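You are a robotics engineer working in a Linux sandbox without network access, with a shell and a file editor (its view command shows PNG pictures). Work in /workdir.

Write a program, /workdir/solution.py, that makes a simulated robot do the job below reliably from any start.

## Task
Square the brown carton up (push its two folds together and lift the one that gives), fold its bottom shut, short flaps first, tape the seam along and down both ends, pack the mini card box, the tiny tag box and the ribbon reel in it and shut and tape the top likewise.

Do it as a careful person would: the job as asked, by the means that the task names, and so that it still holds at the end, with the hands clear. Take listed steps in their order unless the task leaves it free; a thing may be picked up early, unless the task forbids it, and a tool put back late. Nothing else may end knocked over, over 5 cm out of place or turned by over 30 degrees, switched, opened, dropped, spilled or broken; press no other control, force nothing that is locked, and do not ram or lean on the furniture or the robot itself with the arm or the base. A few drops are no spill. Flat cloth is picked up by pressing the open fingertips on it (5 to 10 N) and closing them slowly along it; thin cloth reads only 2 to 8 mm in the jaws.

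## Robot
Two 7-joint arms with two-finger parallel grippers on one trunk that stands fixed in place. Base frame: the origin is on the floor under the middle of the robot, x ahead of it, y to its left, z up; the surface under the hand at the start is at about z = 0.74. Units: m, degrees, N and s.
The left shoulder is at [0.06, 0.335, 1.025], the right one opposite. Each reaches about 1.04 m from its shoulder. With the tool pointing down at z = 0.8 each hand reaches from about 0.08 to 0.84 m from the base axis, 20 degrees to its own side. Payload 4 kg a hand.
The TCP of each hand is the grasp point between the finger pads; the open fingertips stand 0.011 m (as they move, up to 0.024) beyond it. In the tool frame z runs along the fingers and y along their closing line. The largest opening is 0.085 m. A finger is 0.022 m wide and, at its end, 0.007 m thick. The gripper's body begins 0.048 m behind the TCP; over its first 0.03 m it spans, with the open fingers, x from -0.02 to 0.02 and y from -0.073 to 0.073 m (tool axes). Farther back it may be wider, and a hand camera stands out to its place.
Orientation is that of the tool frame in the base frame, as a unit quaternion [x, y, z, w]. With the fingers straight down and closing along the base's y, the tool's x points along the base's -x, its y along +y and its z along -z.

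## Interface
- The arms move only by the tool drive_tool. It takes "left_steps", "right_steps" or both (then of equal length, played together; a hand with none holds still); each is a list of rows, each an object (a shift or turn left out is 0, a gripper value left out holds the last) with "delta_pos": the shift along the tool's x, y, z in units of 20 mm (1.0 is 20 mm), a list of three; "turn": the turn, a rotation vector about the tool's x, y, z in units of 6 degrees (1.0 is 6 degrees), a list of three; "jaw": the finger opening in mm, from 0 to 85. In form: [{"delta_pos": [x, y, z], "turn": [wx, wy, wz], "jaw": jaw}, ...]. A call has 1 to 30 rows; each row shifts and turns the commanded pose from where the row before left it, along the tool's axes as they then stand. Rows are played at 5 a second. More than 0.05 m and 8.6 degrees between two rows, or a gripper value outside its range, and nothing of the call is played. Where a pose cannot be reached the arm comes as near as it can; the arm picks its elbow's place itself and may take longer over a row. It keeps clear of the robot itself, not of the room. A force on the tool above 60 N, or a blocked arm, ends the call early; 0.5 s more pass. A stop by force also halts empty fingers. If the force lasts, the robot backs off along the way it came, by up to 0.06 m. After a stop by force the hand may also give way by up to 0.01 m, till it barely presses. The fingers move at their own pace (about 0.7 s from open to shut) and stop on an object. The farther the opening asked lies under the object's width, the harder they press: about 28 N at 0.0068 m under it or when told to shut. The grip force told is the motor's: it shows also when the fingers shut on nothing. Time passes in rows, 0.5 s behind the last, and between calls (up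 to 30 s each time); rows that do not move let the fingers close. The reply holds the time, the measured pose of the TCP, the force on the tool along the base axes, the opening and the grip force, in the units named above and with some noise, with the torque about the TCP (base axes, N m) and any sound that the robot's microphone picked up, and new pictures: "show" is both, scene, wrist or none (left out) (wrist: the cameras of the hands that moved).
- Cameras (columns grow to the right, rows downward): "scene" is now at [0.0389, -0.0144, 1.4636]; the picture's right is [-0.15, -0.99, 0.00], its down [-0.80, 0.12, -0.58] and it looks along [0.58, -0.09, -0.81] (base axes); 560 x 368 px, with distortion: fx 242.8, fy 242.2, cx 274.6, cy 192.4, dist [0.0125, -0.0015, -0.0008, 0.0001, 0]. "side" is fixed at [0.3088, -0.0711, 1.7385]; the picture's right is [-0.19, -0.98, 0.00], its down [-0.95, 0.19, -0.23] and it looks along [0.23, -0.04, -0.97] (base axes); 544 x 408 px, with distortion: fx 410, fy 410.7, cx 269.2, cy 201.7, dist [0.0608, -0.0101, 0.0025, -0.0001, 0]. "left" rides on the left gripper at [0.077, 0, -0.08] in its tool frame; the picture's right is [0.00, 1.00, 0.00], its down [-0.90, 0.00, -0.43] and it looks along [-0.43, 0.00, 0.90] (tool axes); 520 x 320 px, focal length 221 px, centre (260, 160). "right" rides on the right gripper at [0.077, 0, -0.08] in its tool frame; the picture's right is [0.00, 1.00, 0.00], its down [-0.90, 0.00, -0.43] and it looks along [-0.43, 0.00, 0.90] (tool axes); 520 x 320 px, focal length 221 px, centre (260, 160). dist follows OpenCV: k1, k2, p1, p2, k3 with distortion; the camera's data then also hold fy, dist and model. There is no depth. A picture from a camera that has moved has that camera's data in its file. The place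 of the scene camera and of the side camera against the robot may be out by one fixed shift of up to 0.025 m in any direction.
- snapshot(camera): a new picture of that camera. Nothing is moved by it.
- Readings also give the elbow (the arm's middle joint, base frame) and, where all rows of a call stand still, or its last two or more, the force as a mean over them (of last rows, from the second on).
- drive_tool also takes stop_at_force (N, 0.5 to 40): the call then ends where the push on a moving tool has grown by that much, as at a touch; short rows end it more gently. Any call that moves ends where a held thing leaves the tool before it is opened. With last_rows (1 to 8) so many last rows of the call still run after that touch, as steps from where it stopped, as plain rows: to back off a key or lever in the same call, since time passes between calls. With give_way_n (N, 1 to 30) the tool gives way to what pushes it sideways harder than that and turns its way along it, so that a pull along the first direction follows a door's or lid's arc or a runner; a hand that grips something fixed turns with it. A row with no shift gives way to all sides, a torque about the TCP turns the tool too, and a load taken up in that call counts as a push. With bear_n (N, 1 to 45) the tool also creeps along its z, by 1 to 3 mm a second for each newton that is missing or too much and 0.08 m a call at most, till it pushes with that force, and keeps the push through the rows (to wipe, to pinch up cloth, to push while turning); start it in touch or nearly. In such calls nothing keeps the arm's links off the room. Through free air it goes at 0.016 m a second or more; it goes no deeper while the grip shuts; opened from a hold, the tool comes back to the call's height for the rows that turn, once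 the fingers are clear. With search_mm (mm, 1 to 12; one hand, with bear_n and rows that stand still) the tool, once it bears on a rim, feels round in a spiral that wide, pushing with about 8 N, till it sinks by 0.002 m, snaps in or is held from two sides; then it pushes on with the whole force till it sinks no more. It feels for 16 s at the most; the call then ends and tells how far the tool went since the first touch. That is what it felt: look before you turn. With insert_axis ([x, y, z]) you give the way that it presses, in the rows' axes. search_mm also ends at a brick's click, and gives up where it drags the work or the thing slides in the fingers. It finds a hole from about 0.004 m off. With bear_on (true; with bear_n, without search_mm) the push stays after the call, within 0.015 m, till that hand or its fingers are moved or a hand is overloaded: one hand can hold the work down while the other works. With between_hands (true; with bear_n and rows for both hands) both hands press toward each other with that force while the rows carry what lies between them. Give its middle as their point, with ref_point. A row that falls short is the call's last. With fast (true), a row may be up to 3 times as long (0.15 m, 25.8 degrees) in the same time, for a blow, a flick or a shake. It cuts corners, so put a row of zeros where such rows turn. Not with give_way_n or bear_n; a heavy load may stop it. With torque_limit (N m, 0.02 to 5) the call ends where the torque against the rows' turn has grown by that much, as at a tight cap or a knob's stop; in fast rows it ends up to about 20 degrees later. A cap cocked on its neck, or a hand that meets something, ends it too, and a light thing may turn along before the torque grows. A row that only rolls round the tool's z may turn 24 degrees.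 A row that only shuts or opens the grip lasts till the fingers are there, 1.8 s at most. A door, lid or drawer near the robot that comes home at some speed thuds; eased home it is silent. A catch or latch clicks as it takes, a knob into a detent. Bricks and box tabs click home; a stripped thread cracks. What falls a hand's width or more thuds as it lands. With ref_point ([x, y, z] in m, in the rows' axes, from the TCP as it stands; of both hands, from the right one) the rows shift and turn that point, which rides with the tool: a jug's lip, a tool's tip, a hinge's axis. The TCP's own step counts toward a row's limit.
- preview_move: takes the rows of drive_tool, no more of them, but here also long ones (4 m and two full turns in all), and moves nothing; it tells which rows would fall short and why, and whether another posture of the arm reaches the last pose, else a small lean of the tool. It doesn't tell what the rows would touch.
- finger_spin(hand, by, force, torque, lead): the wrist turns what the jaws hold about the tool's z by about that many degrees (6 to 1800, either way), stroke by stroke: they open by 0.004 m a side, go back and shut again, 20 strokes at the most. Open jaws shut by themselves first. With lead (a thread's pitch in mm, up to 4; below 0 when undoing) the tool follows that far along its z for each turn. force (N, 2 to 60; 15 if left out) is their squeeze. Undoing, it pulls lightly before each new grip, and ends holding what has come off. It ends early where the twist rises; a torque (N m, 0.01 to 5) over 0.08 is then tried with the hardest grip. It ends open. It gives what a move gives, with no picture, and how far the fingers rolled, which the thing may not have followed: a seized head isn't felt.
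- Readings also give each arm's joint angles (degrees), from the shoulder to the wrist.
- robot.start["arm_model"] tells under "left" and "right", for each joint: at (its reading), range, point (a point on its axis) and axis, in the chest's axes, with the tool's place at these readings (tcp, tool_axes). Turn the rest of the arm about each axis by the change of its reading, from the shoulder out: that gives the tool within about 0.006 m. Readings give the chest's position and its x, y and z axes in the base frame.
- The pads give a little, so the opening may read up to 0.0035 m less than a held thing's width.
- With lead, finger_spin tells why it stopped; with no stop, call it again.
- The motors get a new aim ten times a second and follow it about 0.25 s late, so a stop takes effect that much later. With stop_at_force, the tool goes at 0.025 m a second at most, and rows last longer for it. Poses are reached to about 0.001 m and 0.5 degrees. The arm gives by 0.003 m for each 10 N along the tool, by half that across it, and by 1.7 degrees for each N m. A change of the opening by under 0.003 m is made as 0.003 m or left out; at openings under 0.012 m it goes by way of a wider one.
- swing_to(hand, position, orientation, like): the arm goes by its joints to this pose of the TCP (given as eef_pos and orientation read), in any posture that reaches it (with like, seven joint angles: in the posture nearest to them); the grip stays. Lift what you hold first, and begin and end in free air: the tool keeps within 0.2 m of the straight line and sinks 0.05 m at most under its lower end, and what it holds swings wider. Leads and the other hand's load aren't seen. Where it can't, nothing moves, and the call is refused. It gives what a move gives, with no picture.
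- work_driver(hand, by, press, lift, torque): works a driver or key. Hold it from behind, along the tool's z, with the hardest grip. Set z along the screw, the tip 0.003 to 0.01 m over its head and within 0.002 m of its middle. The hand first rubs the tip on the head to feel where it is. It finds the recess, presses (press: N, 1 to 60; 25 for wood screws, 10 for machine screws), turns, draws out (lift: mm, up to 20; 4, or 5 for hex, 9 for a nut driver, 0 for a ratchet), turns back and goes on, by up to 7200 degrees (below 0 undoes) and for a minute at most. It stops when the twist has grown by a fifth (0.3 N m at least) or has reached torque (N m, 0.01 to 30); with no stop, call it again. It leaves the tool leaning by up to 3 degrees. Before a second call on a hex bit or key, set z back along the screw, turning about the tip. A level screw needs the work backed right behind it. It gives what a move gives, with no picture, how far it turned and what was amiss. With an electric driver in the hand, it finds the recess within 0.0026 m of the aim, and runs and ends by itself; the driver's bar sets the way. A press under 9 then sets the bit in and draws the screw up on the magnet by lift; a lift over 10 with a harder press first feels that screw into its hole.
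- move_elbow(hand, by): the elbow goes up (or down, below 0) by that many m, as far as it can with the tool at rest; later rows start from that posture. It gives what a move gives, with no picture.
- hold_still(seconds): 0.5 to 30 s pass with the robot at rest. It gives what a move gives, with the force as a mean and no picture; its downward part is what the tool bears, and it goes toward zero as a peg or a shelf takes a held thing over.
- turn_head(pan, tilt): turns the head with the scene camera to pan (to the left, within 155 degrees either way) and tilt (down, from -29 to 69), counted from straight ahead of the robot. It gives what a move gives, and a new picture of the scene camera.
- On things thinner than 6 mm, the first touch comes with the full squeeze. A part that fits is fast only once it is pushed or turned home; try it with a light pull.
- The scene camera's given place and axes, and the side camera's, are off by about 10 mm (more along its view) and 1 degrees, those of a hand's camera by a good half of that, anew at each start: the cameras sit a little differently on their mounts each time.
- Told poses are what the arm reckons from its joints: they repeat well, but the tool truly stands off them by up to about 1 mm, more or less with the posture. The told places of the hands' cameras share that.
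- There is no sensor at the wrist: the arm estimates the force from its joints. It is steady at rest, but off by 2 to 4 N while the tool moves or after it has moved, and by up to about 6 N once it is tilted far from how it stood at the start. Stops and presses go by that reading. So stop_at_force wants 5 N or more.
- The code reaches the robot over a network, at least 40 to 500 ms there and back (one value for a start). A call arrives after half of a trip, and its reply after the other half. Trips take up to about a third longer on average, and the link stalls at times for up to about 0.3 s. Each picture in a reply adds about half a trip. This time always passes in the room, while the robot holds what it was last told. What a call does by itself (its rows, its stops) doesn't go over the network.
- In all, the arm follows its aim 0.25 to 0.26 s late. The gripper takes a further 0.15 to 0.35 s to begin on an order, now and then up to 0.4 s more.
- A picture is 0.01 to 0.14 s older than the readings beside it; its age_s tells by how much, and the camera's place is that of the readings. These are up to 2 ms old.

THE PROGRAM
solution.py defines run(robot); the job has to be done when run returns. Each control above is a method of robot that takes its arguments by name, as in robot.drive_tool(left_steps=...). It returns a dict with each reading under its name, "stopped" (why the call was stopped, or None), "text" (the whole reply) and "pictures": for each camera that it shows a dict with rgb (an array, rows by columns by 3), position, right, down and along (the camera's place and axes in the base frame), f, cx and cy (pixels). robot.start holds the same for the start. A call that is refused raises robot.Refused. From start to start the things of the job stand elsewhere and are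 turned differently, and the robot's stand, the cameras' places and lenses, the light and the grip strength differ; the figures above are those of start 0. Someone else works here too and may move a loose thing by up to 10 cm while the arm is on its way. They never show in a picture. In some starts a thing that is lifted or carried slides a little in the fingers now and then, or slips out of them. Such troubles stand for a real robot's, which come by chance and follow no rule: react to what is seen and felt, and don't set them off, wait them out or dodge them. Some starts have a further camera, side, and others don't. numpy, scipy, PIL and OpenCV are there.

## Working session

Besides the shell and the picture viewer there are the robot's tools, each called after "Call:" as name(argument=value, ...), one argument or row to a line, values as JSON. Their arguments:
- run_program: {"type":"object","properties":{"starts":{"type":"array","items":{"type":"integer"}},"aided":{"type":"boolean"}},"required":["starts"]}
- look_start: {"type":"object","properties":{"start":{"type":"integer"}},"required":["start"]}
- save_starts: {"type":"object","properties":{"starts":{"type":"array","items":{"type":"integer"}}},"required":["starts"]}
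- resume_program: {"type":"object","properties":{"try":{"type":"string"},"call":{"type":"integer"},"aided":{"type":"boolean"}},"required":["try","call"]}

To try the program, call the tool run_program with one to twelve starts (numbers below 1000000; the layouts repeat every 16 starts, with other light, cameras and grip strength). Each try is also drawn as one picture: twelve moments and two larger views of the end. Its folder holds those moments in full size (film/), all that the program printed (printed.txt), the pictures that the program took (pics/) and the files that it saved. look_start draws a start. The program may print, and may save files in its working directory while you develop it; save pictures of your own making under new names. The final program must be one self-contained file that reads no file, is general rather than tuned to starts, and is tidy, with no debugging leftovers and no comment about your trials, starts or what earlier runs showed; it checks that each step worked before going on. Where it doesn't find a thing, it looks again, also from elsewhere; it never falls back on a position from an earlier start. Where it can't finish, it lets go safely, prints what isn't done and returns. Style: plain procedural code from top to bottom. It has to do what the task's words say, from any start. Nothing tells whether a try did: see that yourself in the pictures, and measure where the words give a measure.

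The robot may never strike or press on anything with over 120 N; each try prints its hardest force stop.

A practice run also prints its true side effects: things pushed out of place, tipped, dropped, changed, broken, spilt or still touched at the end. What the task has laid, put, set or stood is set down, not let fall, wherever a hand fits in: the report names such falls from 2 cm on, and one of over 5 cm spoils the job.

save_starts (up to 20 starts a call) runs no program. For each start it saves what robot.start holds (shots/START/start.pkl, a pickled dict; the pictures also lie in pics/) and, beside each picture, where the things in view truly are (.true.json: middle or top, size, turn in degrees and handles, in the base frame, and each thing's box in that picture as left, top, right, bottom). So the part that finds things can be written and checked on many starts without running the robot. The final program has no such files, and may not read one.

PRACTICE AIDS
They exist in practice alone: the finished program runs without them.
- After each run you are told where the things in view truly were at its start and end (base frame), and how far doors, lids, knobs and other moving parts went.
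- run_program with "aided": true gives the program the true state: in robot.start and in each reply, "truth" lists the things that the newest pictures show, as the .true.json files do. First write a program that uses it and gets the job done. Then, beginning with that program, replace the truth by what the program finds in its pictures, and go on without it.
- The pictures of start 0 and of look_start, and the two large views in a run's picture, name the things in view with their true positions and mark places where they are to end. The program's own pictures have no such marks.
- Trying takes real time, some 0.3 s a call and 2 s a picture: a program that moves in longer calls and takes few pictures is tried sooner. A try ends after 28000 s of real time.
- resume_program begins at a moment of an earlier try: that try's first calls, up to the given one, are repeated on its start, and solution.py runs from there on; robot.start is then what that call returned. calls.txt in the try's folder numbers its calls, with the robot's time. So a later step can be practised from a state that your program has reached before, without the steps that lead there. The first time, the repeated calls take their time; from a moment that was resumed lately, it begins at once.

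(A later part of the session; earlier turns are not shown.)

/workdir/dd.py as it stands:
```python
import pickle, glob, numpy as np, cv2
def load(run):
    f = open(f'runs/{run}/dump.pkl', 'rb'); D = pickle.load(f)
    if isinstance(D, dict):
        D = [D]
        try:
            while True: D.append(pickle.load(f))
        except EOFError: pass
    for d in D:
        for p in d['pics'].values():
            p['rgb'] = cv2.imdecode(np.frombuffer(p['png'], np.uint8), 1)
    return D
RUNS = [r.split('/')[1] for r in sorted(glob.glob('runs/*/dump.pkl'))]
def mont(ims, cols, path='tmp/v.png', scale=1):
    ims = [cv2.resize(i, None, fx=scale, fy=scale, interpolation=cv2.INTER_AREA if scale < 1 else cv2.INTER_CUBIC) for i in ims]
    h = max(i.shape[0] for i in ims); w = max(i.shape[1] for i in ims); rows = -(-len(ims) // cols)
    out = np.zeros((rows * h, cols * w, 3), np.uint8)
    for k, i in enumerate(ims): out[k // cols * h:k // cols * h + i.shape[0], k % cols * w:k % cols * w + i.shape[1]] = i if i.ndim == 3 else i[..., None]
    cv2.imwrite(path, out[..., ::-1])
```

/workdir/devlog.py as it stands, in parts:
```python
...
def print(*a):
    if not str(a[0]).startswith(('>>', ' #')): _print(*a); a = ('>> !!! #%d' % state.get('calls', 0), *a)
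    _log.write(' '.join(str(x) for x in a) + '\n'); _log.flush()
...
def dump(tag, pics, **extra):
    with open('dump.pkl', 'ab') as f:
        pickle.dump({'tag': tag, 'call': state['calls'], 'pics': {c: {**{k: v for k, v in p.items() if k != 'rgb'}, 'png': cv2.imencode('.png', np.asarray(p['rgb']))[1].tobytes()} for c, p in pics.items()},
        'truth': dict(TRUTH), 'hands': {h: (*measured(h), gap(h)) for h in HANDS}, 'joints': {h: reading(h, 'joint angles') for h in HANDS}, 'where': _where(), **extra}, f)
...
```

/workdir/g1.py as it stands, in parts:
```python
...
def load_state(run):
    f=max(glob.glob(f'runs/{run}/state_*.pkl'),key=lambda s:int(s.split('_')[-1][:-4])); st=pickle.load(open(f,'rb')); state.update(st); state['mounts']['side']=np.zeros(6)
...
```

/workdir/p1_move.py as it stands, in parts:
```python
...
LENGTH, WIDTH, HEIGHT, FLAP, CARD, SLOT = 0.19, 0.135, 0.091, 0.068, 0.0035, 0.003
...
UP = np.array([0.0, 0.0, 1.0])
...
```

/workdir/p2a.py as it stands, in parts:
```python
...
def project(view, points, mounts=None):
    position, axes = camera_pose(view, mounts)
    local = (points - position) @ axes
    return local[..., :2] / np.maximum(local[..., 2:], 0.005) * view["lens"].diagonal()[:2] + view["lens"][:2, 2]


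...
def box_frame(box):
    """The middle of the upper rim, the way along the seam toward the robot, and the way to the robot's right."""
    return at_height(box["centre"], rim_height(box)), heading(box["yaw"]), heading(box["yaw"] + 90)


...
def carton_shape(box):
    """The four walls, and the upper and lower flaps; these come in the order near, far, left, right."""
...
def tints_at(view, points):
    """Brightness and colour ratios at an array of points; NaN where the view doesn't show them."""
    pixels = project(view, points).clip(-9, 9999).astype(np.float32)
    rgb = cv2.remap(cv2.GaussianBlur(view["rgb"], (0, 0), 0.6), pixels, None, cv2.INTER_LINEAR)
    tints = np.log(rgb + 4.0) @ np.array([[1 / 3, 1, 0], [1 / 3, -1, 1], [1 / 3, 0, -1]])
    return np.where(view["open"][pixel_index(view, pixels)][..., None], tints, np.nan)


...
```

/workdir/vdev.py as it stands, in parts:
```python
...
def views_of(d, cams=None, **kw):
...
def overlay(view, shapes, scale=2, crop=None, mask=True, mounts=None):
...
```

```bash
cd /workdir; mkdir -p old/ctx12; cp p1_move.py p2a.py p2b.py p3_job.py old/ctx12/; for s in 0 1 2 4 5 6 8 9; do echo "--- $s"; grep '^>>' runs/052_start$s/log.txt | sed -n '/DROP/,$p' | grep -v 'glance\|press\|again\| box \|held' | head -9 | cut -c1-150; done
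```

```text
--- 0
>> DROP #163 .take_gun:1640 0.5 [ 0.513 -0.495  0.982] -> [0.472, -0.492, 0.769] y-54 t0
>> !!! #163 tape_seam: forced drop
>> #170 tape gun s0.34 m0.80 [ 0.474 -0.493] y306 r[0. 0.] e [ 2 -1] 0
>> #175 tape gun s0.34 m0.80 [ 0.474 -0.493] y306 r[0. 0.] e [ 2 -1] 0
>> !!! #186 tape_seam: the tape gun has slipped out of the fingers
>> #194 tape gun s0.19 None ?
>> #199 tape gun s0.29 m0.95 [ 0.696 -0.527] y283 r[-91. -22.] e [ 1 -2] 0
>> !!! #205 tape_seam: the fingers didn't close on the tape gun
>> #212 tape gun s0.27 m1.00 [ 0.696 -0.528] y284 r[-91. -21.] e [ 1 -3] 0
--- 1
>> DROP #199 .take_gun:1640 0.9 [ 0.51  -0.458  1.025] -> [0.364, -0.421, 0.769] y-88 t0
>> !!! #199 tape_seam: forced drop
>> #207 tape gun s0.33 m0.83 [ 0.365 -0.424] y272 r[0. 0.] e [ 1 -3] 0
>> #212 tape gun s0.31 m0.87 [ 0.364 -0.422] y272 r[0. 0.] e [ 0 -1] -0
>> STOPPED stopped in row 8 (right hand): the force on the tool changed by as much as was asked; the commanded pose now lies on the row's line, as far
>> !!! #216 tape_seam: the fingers met something over the tape gun
>> #225 tape gun s0.35 m0.86 [ 0.364 -0.423] y272 r[0. 0.] e [ 0 -2] 0
>> STOPPED stopped in row 8 (right hand): the force on the tool changed by as much as was asked; the commanded pose now lies on the row's line, as far
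>> !!! #229 tape_seam: the fingers met something over the tape gun
--- 2
>> DROP #174 .lay_tape:1703 0.25 [ 0.457 -0.375  1.133] -> [0.51, -0.288, 0.769] y-150 t0
>> !!! #174 tape_seam: forced drop
>> #184 tape gun s0.35 m0.75 [ 0.509 -0.289] y210 r[0. 0.] e [-1 -1] -0
>> #189 tape gun s0.30 m0.53 [ 0.509 -0.288] y210 r[0. 0.] e [-1  0] -0
>> STOPPED stopped in row 3 (right hand): the force on the tool changed by as much as was asked; the commanded pose now lies on the row's line, as far
>> !!! #191 tape_seam: the fingers met something over the tape gun
>> #198 tape gun s0.38 m0.84 [ 0.509 -0.288] y210 r[0. 0.] e [-1  0] 1
>> STOPPED stopped in row 3 (right hand): the force on the tool changed by as much as was asked; the commanded pose now lies on the row's line, as far
>> !!! #200 tape_seam: the fingers met something over the tape gun
--- 4
>> DROP #188 .lay_tape:1703 0.55 [ 0.51  -0.268  1.148] -> [0.468, -0.49, 0.972] y-73 t88
>> !!! #188 tape_seam: forced drop
>> #197 tape gun s0.11 None ?
>> #202 tape gun s0.24 m0.66 [ 0.721 -0.265] y185 r[87. -5.] e [8 3] 0
>> STOPPED stopped in row 3 (right hand): the force on the tool changed by as much as was asked; the commanded pose now lies on the row's line, as far
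>> !!! #207 tape_seam: the fingers met something over the tape gun
>> #216 tape gun s0.30 m0.90 [ 0.741 -0.259] y189 r[-97. -21.] e [2 6] 3
>> #222 tape gun s0.25 m0.61 [ 0.739 -0.262] y186 r[86. -5.] e [0 3] -0
>> STOPPED stopped in row 3 (right hand): the force on the tool changed by as much as was asked; the commanded pose now lies on the row's line, as far
--- 5
>> DROP #203 .lay_tape:1734 0.3 [ 0.315 -0.394  1.049] -> [0.302, -0.278, 0.98] y20 t89
>> !!! #203 tape_seam: forced drop
>> == #210 t677 return_gun
>> #212 tape gun s0.23 m0.54 [ 0.579 -0.163] y75 r[-91.  46.] e [277 115] 55
>> #217 tape gun s0.09 None ?
>> #219 tape gun s0.07 None ?
>> #221 tape gun s0.12 None ?
>> #224 tape gun s0.13 None ?
>> #227 tape gun s0.12 None ?
--- 6
>> DROP #209 .lay_tape:1734 0.7 [ 0.444 -0.448  1.038] -> [0.43, -0.461, 0.863] y-166 t90
>> !!! #209 tape_seam: forced drop
>> == #217 t713 return_gun
>> #219 tape gun s0.39 m0.86 [ 0.379 -0.372] y187 r[0. 0.] e [ 0 -1] 1
>> #224 tape gun s0.35 m0.68 [ 0.379 -0.371] y187 r[0. 0.] e [0 0] 1
>> STOPPED stopped in row 9 (right hand): the force on the tool changed by as much as was asked; the commanded pose now lies on the row's line, as far
>> !!! #237 return_gun: the tape gun has slipped out of the fingers
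>> #244 tape gun s0.16 None ?
>> #249 tape gun s0.30 m0.94 [ 0.649 -0.467] y288 r[-91. -20.] e [ 1 -1] 1
--- 8
>> DROP #231 .put_gun_back:1647 0.1 [ 0.498 -0.44   1.014] -> [0.341, -0.402, 0.769] y-96 t0
>> !!! #231 tape_seam: forced drop
>> #241 tape gun s0.36 m0.91 [ 0.342 -0.402] y265 r[0. 0.] e [1 0] 1
>> #246 tape gun s0.28 m0.80 [ 0.341 -0.402] y265 r[0. 0.] e [0 0] 1
>> #265 tape gun s0.32 m0.70 [ 0.705 -0.154] y283 r[180.  -4.] e [ 2 -2] -0
>> #270 tape gun s0.32 m0.85 [ 0.703 -0.152] y282 r[178.  -3.] e [0 0] -1
>> !!! #270 tape_seam: the right arm can't reach its work
>> #278 tape gun s0.35 m0.94 [ 0.704 -0.153] y282 r[179.  -3.] e [ 1 -1] -1
>> #285 tape gun s0.31 m0.85 [ 0.703 -0.152] y282 r[178.  -3.] e [0 0] -1
--- 9
>> DROP #209 .put_gun_back:1647 0.55 [ 0.527 -0.503  0.977] -> [0.466, -0.469, 0.769] y-64 t0
>> !!! #209 tape_seam: forced drop
>> == #216 t755 return_gun
>> #218 tape gun s0.37 m0.82 [ 0.466 -0.47 ] y296 r[0. 0.] e [ 0 -1] 0
>> #223 tape gun s0.31 m0.78 [ 0.467 -0.47 ] y297 r[0. 0.] e [ 1 -1] 1
>> !!! #230 return_gun: the tape gun has slipped out of the fingers
>> #236 tape gun s0.19 None ?
>> #241 tape gun s0.15 None ?
>> #243 tape gun s0.08 None ?
```

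```bash
cd /workdir; cat > g4.py <<'E'
from dd import *
import sys
I=[]
for s in sys.argv[2:]:
    D=load('%s_start%s'%(sys.argv[1],s)); d=[d for d in D if d['tag']=='drop'][0]
    im=d['pics']['scene']['rgb'][90:300,170:450].copy(); cv2.putText(im,s,(3,14),0,.5,(255,255,0)); I.append(im)
mont(I,4,scale=1.4)
E
python3 g4.py 052 0 1 2 4 5 6 8 9
```

```text
(no output)
```

View /workdir/tmp/v.png

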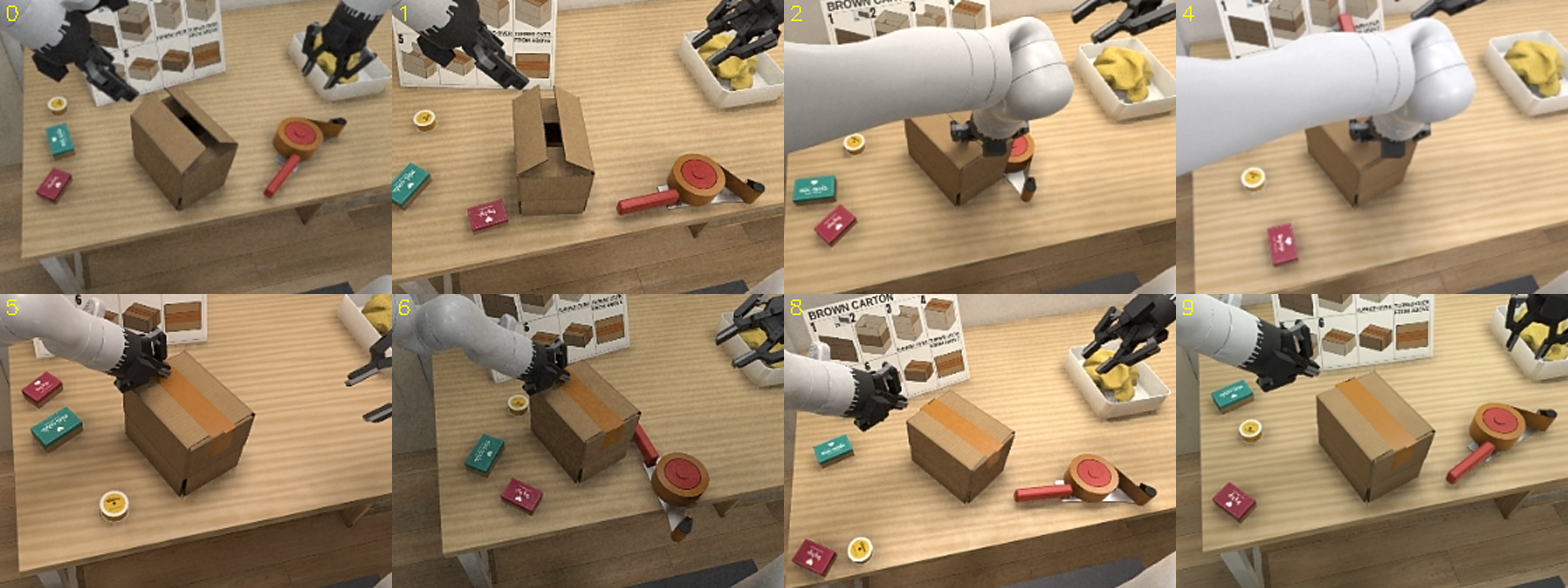

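```bash
cd /workdir; for s in 0 9 8 1; do echo "--- $s"; sed -n '/DROP/,$p' runs/052_start$s/log.txt | grep -m 14 'relay\|heard\|STOPPED\|!!!' | cut -c1-175; done; grep -n "" runs/052_start0/calls.txt | sed -n 178,188p | cut -c1-200
```

```text
--- 0
>> !!! #163 tape_seam: forced drop
 #176 t589 handy_gun.relay_gun.reach:382 r [ 0.436 -0.505  1.089] e [ 1  0 -1] 0.2 F [ 1  0 -1] T [-0.  0.  0.] g84.8 q [-67  18 -57  86  16  79 -15]
 #177 swing handy_gun.relay_gun.reach:383 right [-68.  13. -66.  92.   8.  86. 128.] [-68.  12. -65.  92.   7.  86. 128.]
 #178 t599 handy_gun.relay_gun.reach:384 r [ 0.38  -0.392  0.83 ] e [-1  1  0] 0.2 F [2 1 1] T [-0.2  0.3 -0.1] g46.1 q [-47  34 -46 122  31  41 108]
 #179 t602 handy_gun.relay_gun.grip:1497 r [ 0.381 -0.393  0.769] e [ 0  0 -1] 0.2 F [1 2 0] T [-0.3  0.1 -0. ] g46.1 q [-40  41 -36 124  40  31 100]
 #180 t604 handy_gun.relay_gun.grip.set_jaws:326 r [ 0.381 -0.393  0.77 ] e [0 0 0] 0.2 F [0 1 0] T [-0.3  0.1 -0.1] g22.0 q [-40  41 -36 124  40  31 100]
 #183 t615 handy_gun.relay_gun:1610 r [ 0.684 -0.563  1.074] e [ 0  0 -1] 0.2 F [ 1  2 -5] T [-0.3  0.  -0.2] g22.0 q [-58  40 -64  77  46  50 162]
 #184 t618 handy_gun.relay_gun:1611 r [ 0.686 -0.563  1.009] e [ 2  0 24] 0.3 F [2 2 0] T [-0.1  0.2  0. ] g17.6 q [-57  42 -58  85  50  40 156]
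>> STOPPED stopped in row 12 (right hand): the held thing left the tool; the commanded pose is now the measured one
 #185 t620 handy_gun.relay_gun.let_go.set_jaws:326 r [ 0.686 -0.563  1.01 ] e [0 0 0] 0.0 F [ 1  0 -1] T [0.2 0.  0.1] g49.6 q [-57  42 -58  85  50  40 156]
>> !!! #186 tape_seam: the tape gun has slipped out of the fingers
 #200 t666 handy_gun.relay_gun.reach:379 r [ 0.667 -0.398  0.831] e [1 0 1] 0.3 F [-2  1  0] T [-0.2 -0.   0.1] g50.4 q [-23  64 -58  69  67  80  67]
 #201 t667 handy_gun.relay_gun.reach.settle:334 r [ 0.665 -0.398  0.83 ] e [-1  0  0] 0.3 F [ 0  1 -1] T [-0.2  0.2  0.1] g50.4 q [-23  64 -58  69  67  80  67]
 #202 t670 handy_gun.relay_gun.grip:1497 r [ 0.665 -0.399  0.77 ] e [-1 -1  0] 0.3 F [1 1 0] T [-0.1  0.2 -0.1] g50.4 q [-23  68 -55  71  69  74  64]
--- 9
>> !!! #209 tape_seam: forced drop
 #224 t789 return_gun.handy_gun.relay_gun.reach:379 r [ 0.392 -0.356  0.829] e [ 1  0 -1] 0.3 F [1 0 3] T [ 0.   0.2 -0.2] g46.4 q [-35  40 -62 130  69  55  40]
 #225 t792 return_gun.handy_gun.relay_gun.grip:1497 r [ 0.392 -0.356  0.77 ] e [ 1 -1  0] 0.4 F [0 1 2] T [-0.1  0.2 -0.2] g46.4 q [-28  48 -53 133  83  52  27]
 #226 t794 return_gun.handy_gun.relay_gun.grip.set_jaws:326 r [ 0.392 -0.356  0.77 ] e [ 1 -1  0] 0.4 F [0 1 2] T [-0.1  0.2 -0.2] g22.0 q [-28  48 -53 133  83  52  27]
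 #228 t799 return_gun.handy_gun.relay_gun:1610 r [ 0.392 -0.356  1.058] e [-313  194  -17] 62.9 F [-1 -1 -1] T [-0.   0.  -0.1] g17.7 q [-68  31 -97 100  32  85  83]
>> STOPPED stopped in row 20 (right hand): the held thing left the tool; the commanded pose is now the measured one
 #229 t801 return_gun.handy_gun.relay_gun.let_go.set_jaws:326 r [ 0.392 -0.356  1.058] e [0 0 0] 0.2 F [-1  0 -1] T [-0.1 -0.1 -0.1] g49.6 q [-68  31 -97 100  32  85  83]
 # TEXT heard: thud, thud
>> !!! #230 return_gun: the tape gun has slipped out of the fingers
>> !!! #254 return_gun: the tape gun is nowhere to be seen
 #268 t916 return_gun.handy_gun.relay_gun.reach:382 r [ 0.724 -0.433  1.09 ] e [0 0 0] 0.2 F [1 2 1] T [-0.3  0.3 -0.4] g85.1 q [-39  40 -62  69  49  61 -29]
 #269 swing return_gun.handy_gun.relay_gun.reach:383 right [-31.   7. -65.  97.  22.  77. 105.] [-29.   7. -63.  97.  21.  77. 106.]
 #270 t925 return_gun.handy_gun.relay_gun.reach:384 r [ 0.405 -0.232  1.   ] e [ 0  0 -1] 0.2 F [2 2 1] T [-0.3  0.3 -0.2] g50.3 q [-23  13 -60 110  29  63  94]
 #271 t928 return_gun.handy_gun.relay_gun.grip:1497 r [ 0.406 -0.232  0.941] e [0 0 0] 0.2 F [2 0 1] T [-0.   0.3 -0.2] g50.3 q [-16  19 -55 117  38  55  84]
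--- 8
>> !!! #231 tape_seam: forced drop
 #247 t803 handy_gun.relay_gun.reach:382 r [ 0.41  -0.198  1.09 ] e [0 0 0] 0.2 F [-1  0 -1] T [-0.2 -0.2 -0.1] g85.2 q [-19  27 -65  79  21  97 -22]
 #248 swing handy_gun.relay_gun.reach:383 right [ -82.   17. -108.  102.   12.   81.   57.] [ -80.   18. -108.  102.   13.   82.   55.]
 #249 t810 handy_gun.relay_gun.reach:384 r [ 0.336 -0.264  0.83 ] e [0 1 0] 0.3 F [-1  1  1] T [-0.5 -0.  -0. ] g46.4 q [-33  30 -54 133  39  32  34]
 #250 t812 handy_gun.relay_gun.grip:1497 r [ 0.336 -0.265  0.77 ] e [ 0  0 -1] 0.2 F [-1  1  0] T [-0.3 -0.   0. ] g46.4 q [-18  36 -34 137  55  18  21]
 #251 t814 handy_gun.relay_gun.grip.set_jaws:326 r [ 0.336 -0.265  0.77 ] e [0 0 0] 0.1 F [-1  1  0] T [-0.3 -0.1  0. ] g22.0 q [-18  36 -34 137  55  18  21]
 #255 t828 handy_gun.relay_gun:1610 r [ 0.668 -0.346  1.075] e [ 0 -1  0] 0.2 F [0 2 0] T [-0.4 -0.1 -0.2] g18.8 q [-51  54 -97  87  70  66 152]
 #256 t832 handy_gun.relay_gun:1611 r [ 0.668 -0.345  0.985] e [0 0 0] 0.2 F [-1  0  0] T [-0.3 -0.4  0. ] g18.8 q [-52  58 -90  97  79  56 143]
 #258 t842 handy_gun.relay_gun:1613 r [ 0.43  -0.409  0.776] e [1 0 0] 0.1 F [-1  1  1] T [-0.1 -0.1  0. ] g18.8 q [-56  66 -76 118  74  67 139]
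 #259 t843 handy_gun.relay_gun.let_go.set_jaws:326 r [ 0.43  -0.409  0.776] e [1 0 0] 0.1 F [-1  1  0] T [-0.1 -0.1  0. ] g50.0 q [-56  66 -76 118  74  67 139]
 #261 t847 handy_gun.relay_gun:1617 r [ 0.429 -0.409  0.846] e [0 0 0] 0.2 F [-1  2 -2] T [-0.4 -0.1 -0.2] g50.0 q [-59  60 -84 115  64  73 145]
>> !!! #270 tape_seam: the right arm can't reach its work
 #286 t916 handy_gun.relay_gun.reach:382 r [ 0.504 -0.14   1.089] e [ 1 -2 -1] 0.4 F [-1  2 -1] T [-0.4 -0.3 -0.3] g85.2 q [-34  12 -67 100  19  47 -16]
 #289 swing handy_gun.relay_gun.reach:383 right [  -3.   43.  -66.   57. -146.  -98.   52.] [  -2.   43.  -67.   57. -146.  -99.   52.]
--- 1
>> !!! #199 tape_seam: forced drop
 #213 t788 handy_gun.relay_gun.reach:382 r [ 0.398 -0.464  1.09 ] e [1 1 0] 0.2 F [0 0 0] T [-0.   0.1  0. ] g85.1 q [-56  26 -55  78  17 100 -19]
 #214 swing handy_gun.relay_gun.reach:383 right [-40.   3. -65.  99.  16.  86.  65.] [-40.   2. -65.  99.  16.  86.  65.]
 #215 t796 handy_gun.relay_gun.reach:384 r [ 0.343 -0.287  0.83 ] e [0 0 0] 0.3 F [0 0 0] T [ 0.1 -0.2  0.3] g46.4 q [-10  32 -46 129  50  49  19]
 #216 t799 handy_gun.relay_gun.grip:1497 r [ 0.344 -0.285  0.784] e [ 1  2 13] 1.8 F [1 0 5] T [0.6 0.  0.1] g46.4 q [ -6  38 -39 132  61  41   8]
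>> STOPPED stopped in row 8 (right hand): the force on the tool changed by as much as was asked; the commanded pose now lies on the row's line, as far along as the tool got
>> !!! #216 tape_seam: the fingers met something over the tape gun
 #226 t832 handy_gun.relay_gun.reach:382 r [ 0.415 -0.438  1.09 ] e [-1  0  0] 0.3 F [0 0 0] T [ 0.1  0.1 -0.2] g85.1 q [-54  26 -58  79  18  97 -19]
 #227 swing handy_gun.relay_gun.reach:383 right [-41.   2. -65. 100.  16.  86.  66.] [-39.   2. -63. 100.  15.  85.  66.]
 #228 t840 handy_gun.relay_gun.reach:384 r [ 0.342 -0.288  0.83 ] e [-1  0  0] 0.1 F [ 0  0 -1] T [ 0.  -0.1  0.1] g46.4 q [-11  32 -46 129  50  49  19]
 #229 t844 handy_gun.relay_gun.grip:1497 r [ 0.344 -0.286  0.783] e [ 1  2 13] 2.1 F [1 1 6] T [ 0.6  0.2 -0. ] g46.4 q [ -6  38 -39 133  62  40   9]
>> STOPPED stopped in row 8 (right hand): the force on the tool changed by as much as was asked; the commanded pose now lies on the row's line, as far along as the tool got
>> !!! #229 tape_seam: the fingers met something over the tape gun
 #239 t874 handy_gun.relay_gun.reach:382 r [ 0.417 -0.438  1.09 ] e [1 0 0] 0.1 F [ 1  0 -2] T [ 0.1  0.1 -0.1] g85.1 q [-53  25 -57  79  17  97 -19]
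178:178 599.2 s drive_tool
179:179 602.2 s drive_tool
180:180 604.0 s drive_tool
181:181 605.0 s hold_still
182:182 611.6 s drive_tool
183:183 615.1 s drive_tool
184:184 618.2 s drive_tool
185:185 619.5 s drive_tool
186:186 620.6 s hold_still
187:187 622.3 s drive_tool
188:188 630.4 s swing_to
```

```bash
cd /workdir; for s in 0 6 9; do sed -n '/DROP/,$p' runs/052_start$s/log.txt | grep 'grip.set_jaws' | sed -n '2,3p' | cut -c1-150; done; grep -h 'take_gun' runs/052_start11/log.txt | head -7 | cut -c1-150; grep -h 'grip.set_jaws\|pack:\|pick_up:' runs/052_start11/log.txt | cut -c1-130 | head -12; python3 - <<'E'
from dd import *
I=[]
for s,c in(('0',199),('4',202),('4',216),('6',219),('2',184),('9',236)):
    d=[d for d in load('052_start'+s) if d['tag']=='gun' and d['call']==c][0]; I.append(d['pics']['right']['rgb'])
mont(I,3)
import pickle; print(pickle.load(open('shots/0/start.pkl','rb'))['arm_model']['right']['range'])
E
```

```text
 #203 t671 handy_gun.relay_gun.grip.set_jaws:326 r [ 0.665 -0.399  0.771] e [-1 -1  1] 0.3 F [1 1 0] T [-0.1  0.1 -0.1] g34.0 q [-23  68 -55  72  69  
 #205 t673 handy_gun.relay_gun.grip.set_jaws:326 r [ 0.665 -0.399  0.771] e [-1 -1  1] 0.3 F [1 1 0] T [-0.2  0.2 -0.1] g49.6 q [-23  68 -55  72  69  
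 #254 t829 return_gun.handy_gun.relay_gun.grip.set_jaws:326 r [ 0.61  -0.339  0.771] e [0 0 1] 0.3 F [-1 -1  0] T [-0.1 -0.1 -0.1] g34.0 q [-19  61 -5
 #256 t831 return_gun.handy_gun.relay_gun.grip.set_jaws:326 r [ 0.61  -0.339  0.77 ] e [0 0 0] 0.3 F [-2  0  0] T [-0.  -0.2 -0. ] g50.8 q [-19  61 -5
 #272 t930 return_gun.handy_gun.relay_gun.grip.set_jaws:326 r [ 0.406 -0.232  0.941] e [0 0 0] 0.2 F [2 0 1] T [-0.   0.3 -0.2] g23.2 q [-16  19 -55 1
 #274 t932 return_gun.handy_gun.relay_gun.grip.set_jaws:326 r [ 0.406 -0.232  0.941] e [0 0 0] 0.2 F [2 0 1] T [-0.   0.3 -0.2] g50.3 q [-16  19 -55 1
 #169 t595 take_gun.reach:379 r [ 0.517 -0.528  0.837] e [0 1 0] 0.3 F [1 0 2] T [ 0.1  0.3 -0.2] g50.1 q [-51  49 -49  91  41  59 -15]
 #171 t600 take_gun.grip:1497 r [ 0.517 -0.528  0.767] e [0 0 0] 0.3 F [1 1 1] T [-0.1  0.1 -0.2] g50.1 q [-49  55 -44  94  46  51 -19]
 #172 t602 take_gun.grip.set_jaws:326 r [ 0.517 -0.528  0.767] e [0 0 0] 0.3 F [0 1 1] T [-0.1  0.  -0.2] g21.9 q [-49  55 -44  94  46  51 -19]
 #174 t607 .take_gun:1637 r [ 0.552 -0.531  0.88 ] e [0 0 0] 0.3 F [-1  0 -3] T [-0.1 -0.2 -0.2] g21.9 q [-48  49 -49  81  38  68 -11]
 #175 t608 take_gun.set_jaws:326 r [ 0.552 -0.532  0.88 ] e [0 0 0] 0.4 F [-1  0 -2] T [ 0.1  0.1 -0.1] g21.9 q [-48  48 -49  82  38  67 -12]
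 #177 t615 .take_gun:1640 r [ 0.51 -0.48  1.03] e [0 0 0] 0.6 F [-1  0 -5] T [ 0.2 -0.1 -0.6] g21.9 q [-58  58 -46  56 -13 105 -66]
 #400 t1243 take_gun.reach:379 r [ 0.517 -0.528  0.837] e [0 0 0] 0.2 F [-1  0  1] T [ 0.1 -0.1 -0.3] g50.1 q [-51  49 -49  92  42  59 -15]
 #172 t602 take_gun.grip.set_jaws:326 r [ 0.517 -0.528  0.767] e [0 0 0] 0.3 F [0 1 1] T [-0.1  0.  -0.2] g21.9 q [-49  55 -44  94
 #272 t876 pack.pick_up.grip.set_jaws:326 l [0.522 0.005 0.77 ] e [ 0 -1  0] 0.3 F [ 0  1 -1] T [-0.1  0.1  0.2] g54.3 q [ 21  49 
 #274 t879 pack.pick_up:1824 l [0.522 0.005 0.821] e [ 0 -1  1] 0.3 F [ 2  1 -2] T [-0.   0.3 -0. ] g54.3 q [ 21  44 -13  89  -5  
 #280 t890 .pack:1867 l [ 0.517 -0.201  0.925] e [ 0  0 -1] 0.3 F [3 0 0] T [0.1 0.4 0.2] g54.3 q [ 54  47 -10  65  36  55  -7]
 #281 t896 .pack:1868 l [ 0.528 -0.196  0.788] e [-1  0  0] 0.2 F [ 2  0 -3] T [0.1 0.1 0.2] g54.3 q [ 55  57  -4  71  41  40 -16]
 #284 t900 .pack:1874 l [ 0.511 -0.193  0.819] e [-1  1  0] 0.2 F [ 4  0 -1] T [0.1 0.3 0. ] g68.7 q [ 56  53  -6  73  42  42 -17]
 #285 t902 .pack:1875 l [ 0.512 -0.202  0.986] e [-1  1  0] 0.3 F [2 1 0] T [0.  0.1 0.1] g68.7 q [ 54  44 -12  59  34  63  -3]
 #298 t933 pack.pick_up.grip.set_jaws:326 l [0.627 0.082 0.767] e [ 0 -1  0] 0.3 F [0 0 1] T [0.1 0.1 0.1] g49.5 q [ 13  71 -25  4
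 #300 t935 pack.pick_up:1824 l [0.627 0.082 0.817] e [0 0 0] 0.3 F [0 2 0] T [-0.1  0.1  0.2] g49.5 q [ 14  68 -26  39  17  88 148
 #304 t944 .pack:1867 l [ 0.46  -0.226  0.922] e [0 0 0] 0.2 F [ 1  1 -1] T [0.  0.1 0.2] g49.5 q [ 38  56 -11  46 -20  75  25]
 #305 t951 .pack:1868 l [ 0.447 -0.232  0.784] e [0 0 0] 0.1 F [ 1  1 -2] T [0.1 0.2 0.1] g49.5 q [ 39  64 -11  56 -22  59  32]
 #308 t955 .pack:1874 l [ 0.458 -0.217  0.814] e [ 1  1 -1] 0.3 F [0 1 0] T [0.  0.  0.1] g63.9 q [ 37  62 -11  56 -21  62  32]
[[-175.0, 175.0], [-126.0, 126.0], [-175.0, 175.0], [2.0, 145.0], [-175.0, 175.0], [-117.0, 117.0], [-175.0, 175.0]]
```

View /workdir/tmp/v.png

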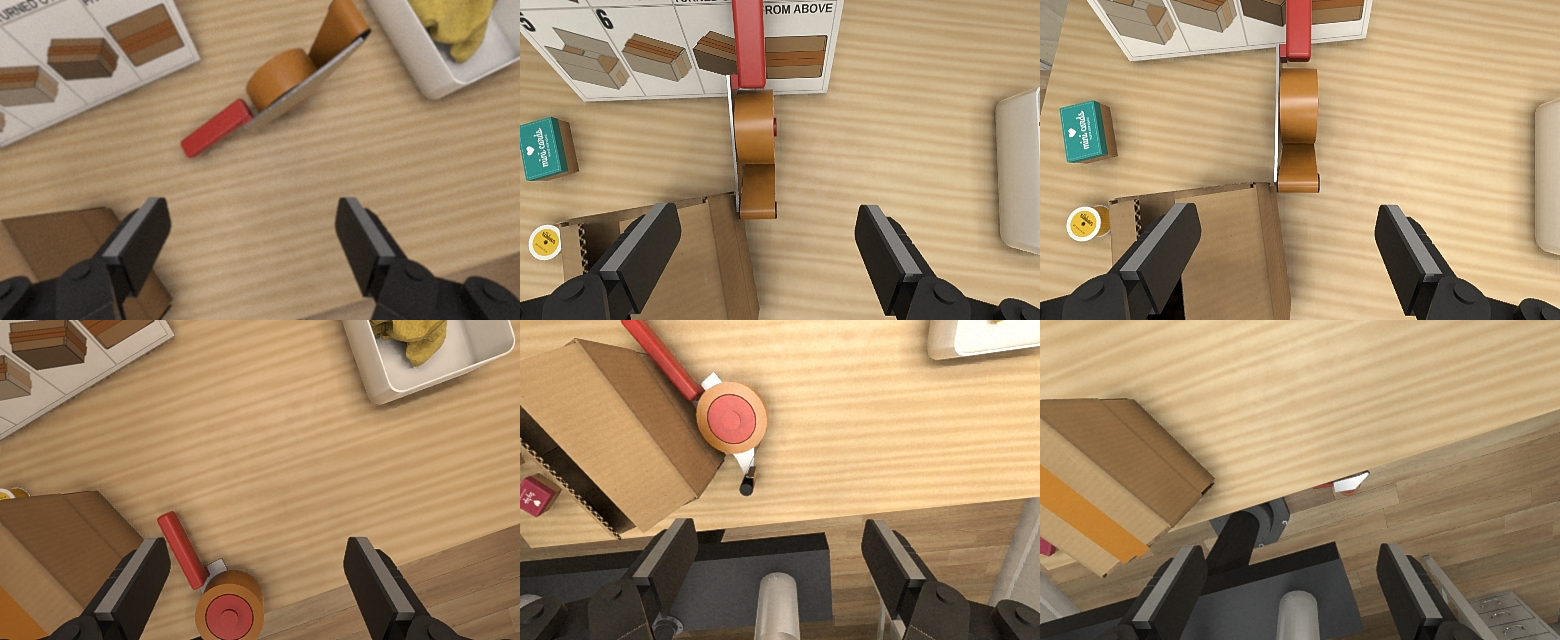

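```bash
cd /workdir; export OMP_NUM_THREADS=1 OPENBLAS_NUM_THREADS=1; grep '^>>.* box ' runs/052_start8/log.txt | tail -7 | cut -c1-150; cat > g5.py <<'E'
from g1 import *
I=[]
def red(box,view):
    rim, along, across = box_frame(box)
    seam = rim + CARD * UP + np.outer(np.linspace(-0.08, 0.08, 9), along)
    end = rim + (LENGTH / 2 + CARD) * along - np.outer((0.01, 0.017, 0.024), UP)
    o=[]
    for stations in (seam, end):
        redness = tints_at(view, stations[:, None] + np.outer((-0.048, 0.048, -0.007, 0.007), across))[..., 1:].sum(axis=2)
        o.append((redness[:, 2:].min(axis=1) - np.fmin(*redness[:, :2].T)).round(2))
    return o
for run in ('052_start8',):
    load_state(run)
    for d in [d for d in load(run) if d['tag']=='box' and d['call']>231][:6:2]:
        vs=views_of(d,('scene','left')); b=d['found']
        for v in vs: print(d['call'],v['camera'],red(b,v))
        I+=[overlay(v,[carton_shape(b)],2,'auto') for v in vs]
mont(I[:4],4)
E
python3 g5.py
```

```text
>> #239 t776 box inv [ 0.47  -0.139] y216 a87 [90 90 90 90]   s0.23  d [2 0] 1 | e [1 1] 1 -0  bb=90 fb=90 lb=92 rb=99
>> #276 t887 box inv [ 0.49 -0.09] y235 a86 [90 90 90 90]   s0.24  d [21 49] 20 | e [ 1 -1] 1 -1  bb=90 fb=90 lb=92 rb=99
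>> #313 t996 box inv [ 0.439 -0.051] y223 a88 [90 90 90 90]   s0.24  d [-52  39] -12 | e [ 2 -1] 0 0  bb=90 fb=90 lb=92 rb=99
>> #331 t1033 box inv [ 0.468 -0.138] y214 a88 [88 87 65 59]   s0.26 (s0 0.21) d [ 2 -1] 0 | e [1 0] 0 0  bb=90 fb=90 lb=92 rb=99
>> #384 t1166 box inv [ 0.469 -0.141] y216 a88 [83 87 66 59]   s0.25 (s0 0.20) d [ 1 -1] 2 | e [ 2 -1] 1 0  bb=90 fb=90 lb=93 rb=99
>> #388 t1178 box inv [ 0.469 -0.141] y216 a88 [81 85 65 59]   s0.25  d [0 0] 0 | e [2 0] 1 0  bb=90 fb=90 lb=93 rb=99
>> #446 t1320 box inv [ 0.471 -0.143] y217 a88 [90 87 62 59]   s0.24 (s0 0.21) d [ 3 -1] 2 | e [2 0] 0 0  bb=90 fb=90 lb=93 rb=99
239 scene [array([0.57, 0.55, 0.53, 0.5 , 0.5 , 0.49, 0.41, 0.35, 0.28]), array([0.01, 0.03, 0.04])]
239 left [array([-0.08, -0.22, -0.24, -0.15,  0.02,  0.22,  0.37,  0.52,  0.61]), array([0.63, 0.66, 0.65])]
313 scene [array([0.62, 0.58, 0.57, 0.54, 0.48, 0.4 , 0.34, 0.26, 0.17]), array([0.08, 0.06, 0.08])]
313 left [array([-0.09, -0.17, -0.15, -0.09,  0.03,  0.19,  0.37,  0.51,  0.6 ]), array([0.64, 0.66, 0.64])]
384 scene [array([0.6 , 0.56, 0.55, 0.54, 0.49, 0.46, 0.42, 0.35, 0.28]), array([0.07, 0.1 , 0.04])]
384 left [array([-0.1 , -0.24, -0.25, -0.14,  0.04,  0.23,  0.39,  0.51,  0.62]), array([0.65, 0.65, 0.64])]
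```

View /workdir/tmp/v.png

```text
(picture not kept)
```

```bash
cd /workdir; export OMP_NUM_THREADS=1 OPENBLAS_NUM_THREADS=1; cat > g6.py <<'E'
from g1 import *
import os
out=[]
runs=[r for r in RUNS if r[:3] in('049','050','052')]
for run in runs:
    load_state(run)
    for d in load(run):
        b=d.get('found')
        if d['tag']!='box' or b is None or b['stand']=='lying' or min(b['flaps'][2:])<=45: continue
        key='bottom flap' if b['stand']=='inverted' else 'top flap'
        fl=[t['now'] for n,t in d['truth'].items() if key in n and('front' in n or 'back' in n)]
        v=views_of(d,('scene',))[0]
        rim,along,across=box_frame(b)
        seam=rim+CARD*UP+np.outer(np.linspace(-.08,.08,9),along)
        end=rim+(LENGTH/2+CARD)*along-np.outer((.01,.017,.024,.031),UP)
        T=[tints_at(v,s[:,None]+np.outer((-.048,.048,-.007,.007),across)) for s in(seam,end)]
        c=project(v,rim+.05*along-.02*UP).astype(int); crop=v['rgb'][c[1]-35:c[1]+35,c[0]-45:c[0]+45]
        out.append(dict(run=run,call=d['call'],taped=min(fl)>85,T=T,crop=crop,flaps=b['flaps'],stand=b['stand']))
pickle.dump(out,open('tmp/tape.pkl','wb')); print(len(out),sum(o['taped'] for o in out))
E
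python3 g6.py; cat > g7.py <<'E'
import pickle,numpy as np
from dd import mont
np.set_printoptions(precision=2,suppress=True,linewidth=200)
O=pickle.load(open('tmp/tape.pkl','rb'))
def feat(T):
    r=T[...,1:].sum(axis=2); red=r[:,2:].min(1)-np.fmin(*r[:,:2].T)
    br=T[:,2:,0].min(1)-np.fmax(*T[:,:2,0].T); br2=T[:,2:,0].min(1)-np.fmin(*T[:,:2,0].T)
    return red,br,br2
seen=set(); I=[]
for taped in (True,False):
    print('taped',taped)
    for o in O:
        k=(o['run'],o['stand'],o['taped'])
        if o['taped']!=taped or k in seen: continue
        seen.add(k); s,e=feat(o['T'][0]),feat(o['T'][1])
        print(o['run'][2:].replace('_start','/'),o['stand'][:1],'seam %.2f'%np.sort(s[0])[1],'end red %.2f br %.2f %.2f'%tuple(np.median(x) for x in e),end=' | ')
        if taped and (np.median(e[0])<.25 or np.sort(s[0])[1]<.25): I.append(o['crop'])
    print()
mont(I[:8],4,scale=4)
E
python3 g7.py
```

```text
89 42
taped True
0/10 i seam 0.42 end red 0.19 br 0.16 0.21 | 0/10 u seam 0.36 end red 0.13 br 0.27 0.29 | 0/2 i seam 0.44 end red 0.27 br 0.04 0.12 | 0/3 i seam 0.46 end red 0.46 br -0.10 -0.03 | 0/3 u seam 0.42 end red 0.31 br 0.09 0.11 | 0/7 i seam 0.53 end red 0.32 br 0.03 0.05 | 0/7 u seam 0.43 end red 0.20 br 0.10 0.18 | 2/11 i seam 0.37 end red 0.45 br -0.09 -0.04 | 2/11 u seam 0.31 end red 0.38 br 0.01 0.04 | 2/12 i seam 0.45 end red 0.48 br -0.10 -0.07 | 2/12 u seam 0.41 end red 0.35 br 0.04 0.06 | 2/13 i seam 0.51 end red 0.44 br -0.09 -0.06 | 2/13 u seam 0.48 end red 0.38 br 0.05 0.06 | 2/14 i seam 0.52 end red 0.49 br -0.10 -0.08 | 2/14 u seam 0.48 end red 0.32 br 0.05 0.09 | 2/5 i seam 0.42 end red 0.32 br 0.03 0.07 | 2/6 i seam 0.45 end red 0.47 br -0.13 -0.10 | 2/8 i seam 0.35 end red 0.04 br 0.24 0.25 | 2/9 i seam 0.28 end red 0.40 br -0.03 0.00 |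 
taped False
0/10 i seam 0.03 end red 0.06 br -0.01 0.02 | 0/2 i seam 0.02 end red 0.01 br -0.04 0.03 | 0/3 i seam 0.01 end red 0.05 br -0.02 0.02 | 0/7 i seam -0.02 end red 0.03 br -0.04 -0.01 | 0/7 u seam -0.01 end red 0.17 br -0.08 -0.05 | 2/0 i seam -0.04 end red 0.00 br -0.03 -0.00 | 2/1 i seam -0.05 end red 0.02 br -0.05 -0.01 | 2/11 i seam -0.06 end red 0.04 br -0.03 -0.01 | 2/11 u seam -0.05 end red 0.13 br -0.10 -0.07 | 2/12 i seam -0.05 end red 0.01 br -0.02 0.04 | 2/12 u seam -0.03 end red 0.11 br -0.04 -0.03 | 2/13 i seam -0.06 end red 0.03 br -0.02 0.00 | 2/13 u seam -0.03 end red 0.07 br -0.07 -0.04 | 2/14 i seam -0.04 end red 0.03 br -0.02 0.01 | 2/14 u seam -0.02 end red 0.09 br -0.06 -0.04 | 2/2 i seam -0.02 end red 0.04 br 0.00 0.03 | 2/4 i seam -0.00 end red 0.01 br -0.02 0.00 | 2/5 i seam -0.04 end red 0.03 br -0.02 0.02 | 2/6 i seam -0.04 end red 0.02 br -0.01 0.01 | 2/8 i seam -0.04 end red -0.03 br -0.01 0.05 | 2/9 i seam 0.00 end red 0.01 br -0.02 0.01 | 
```

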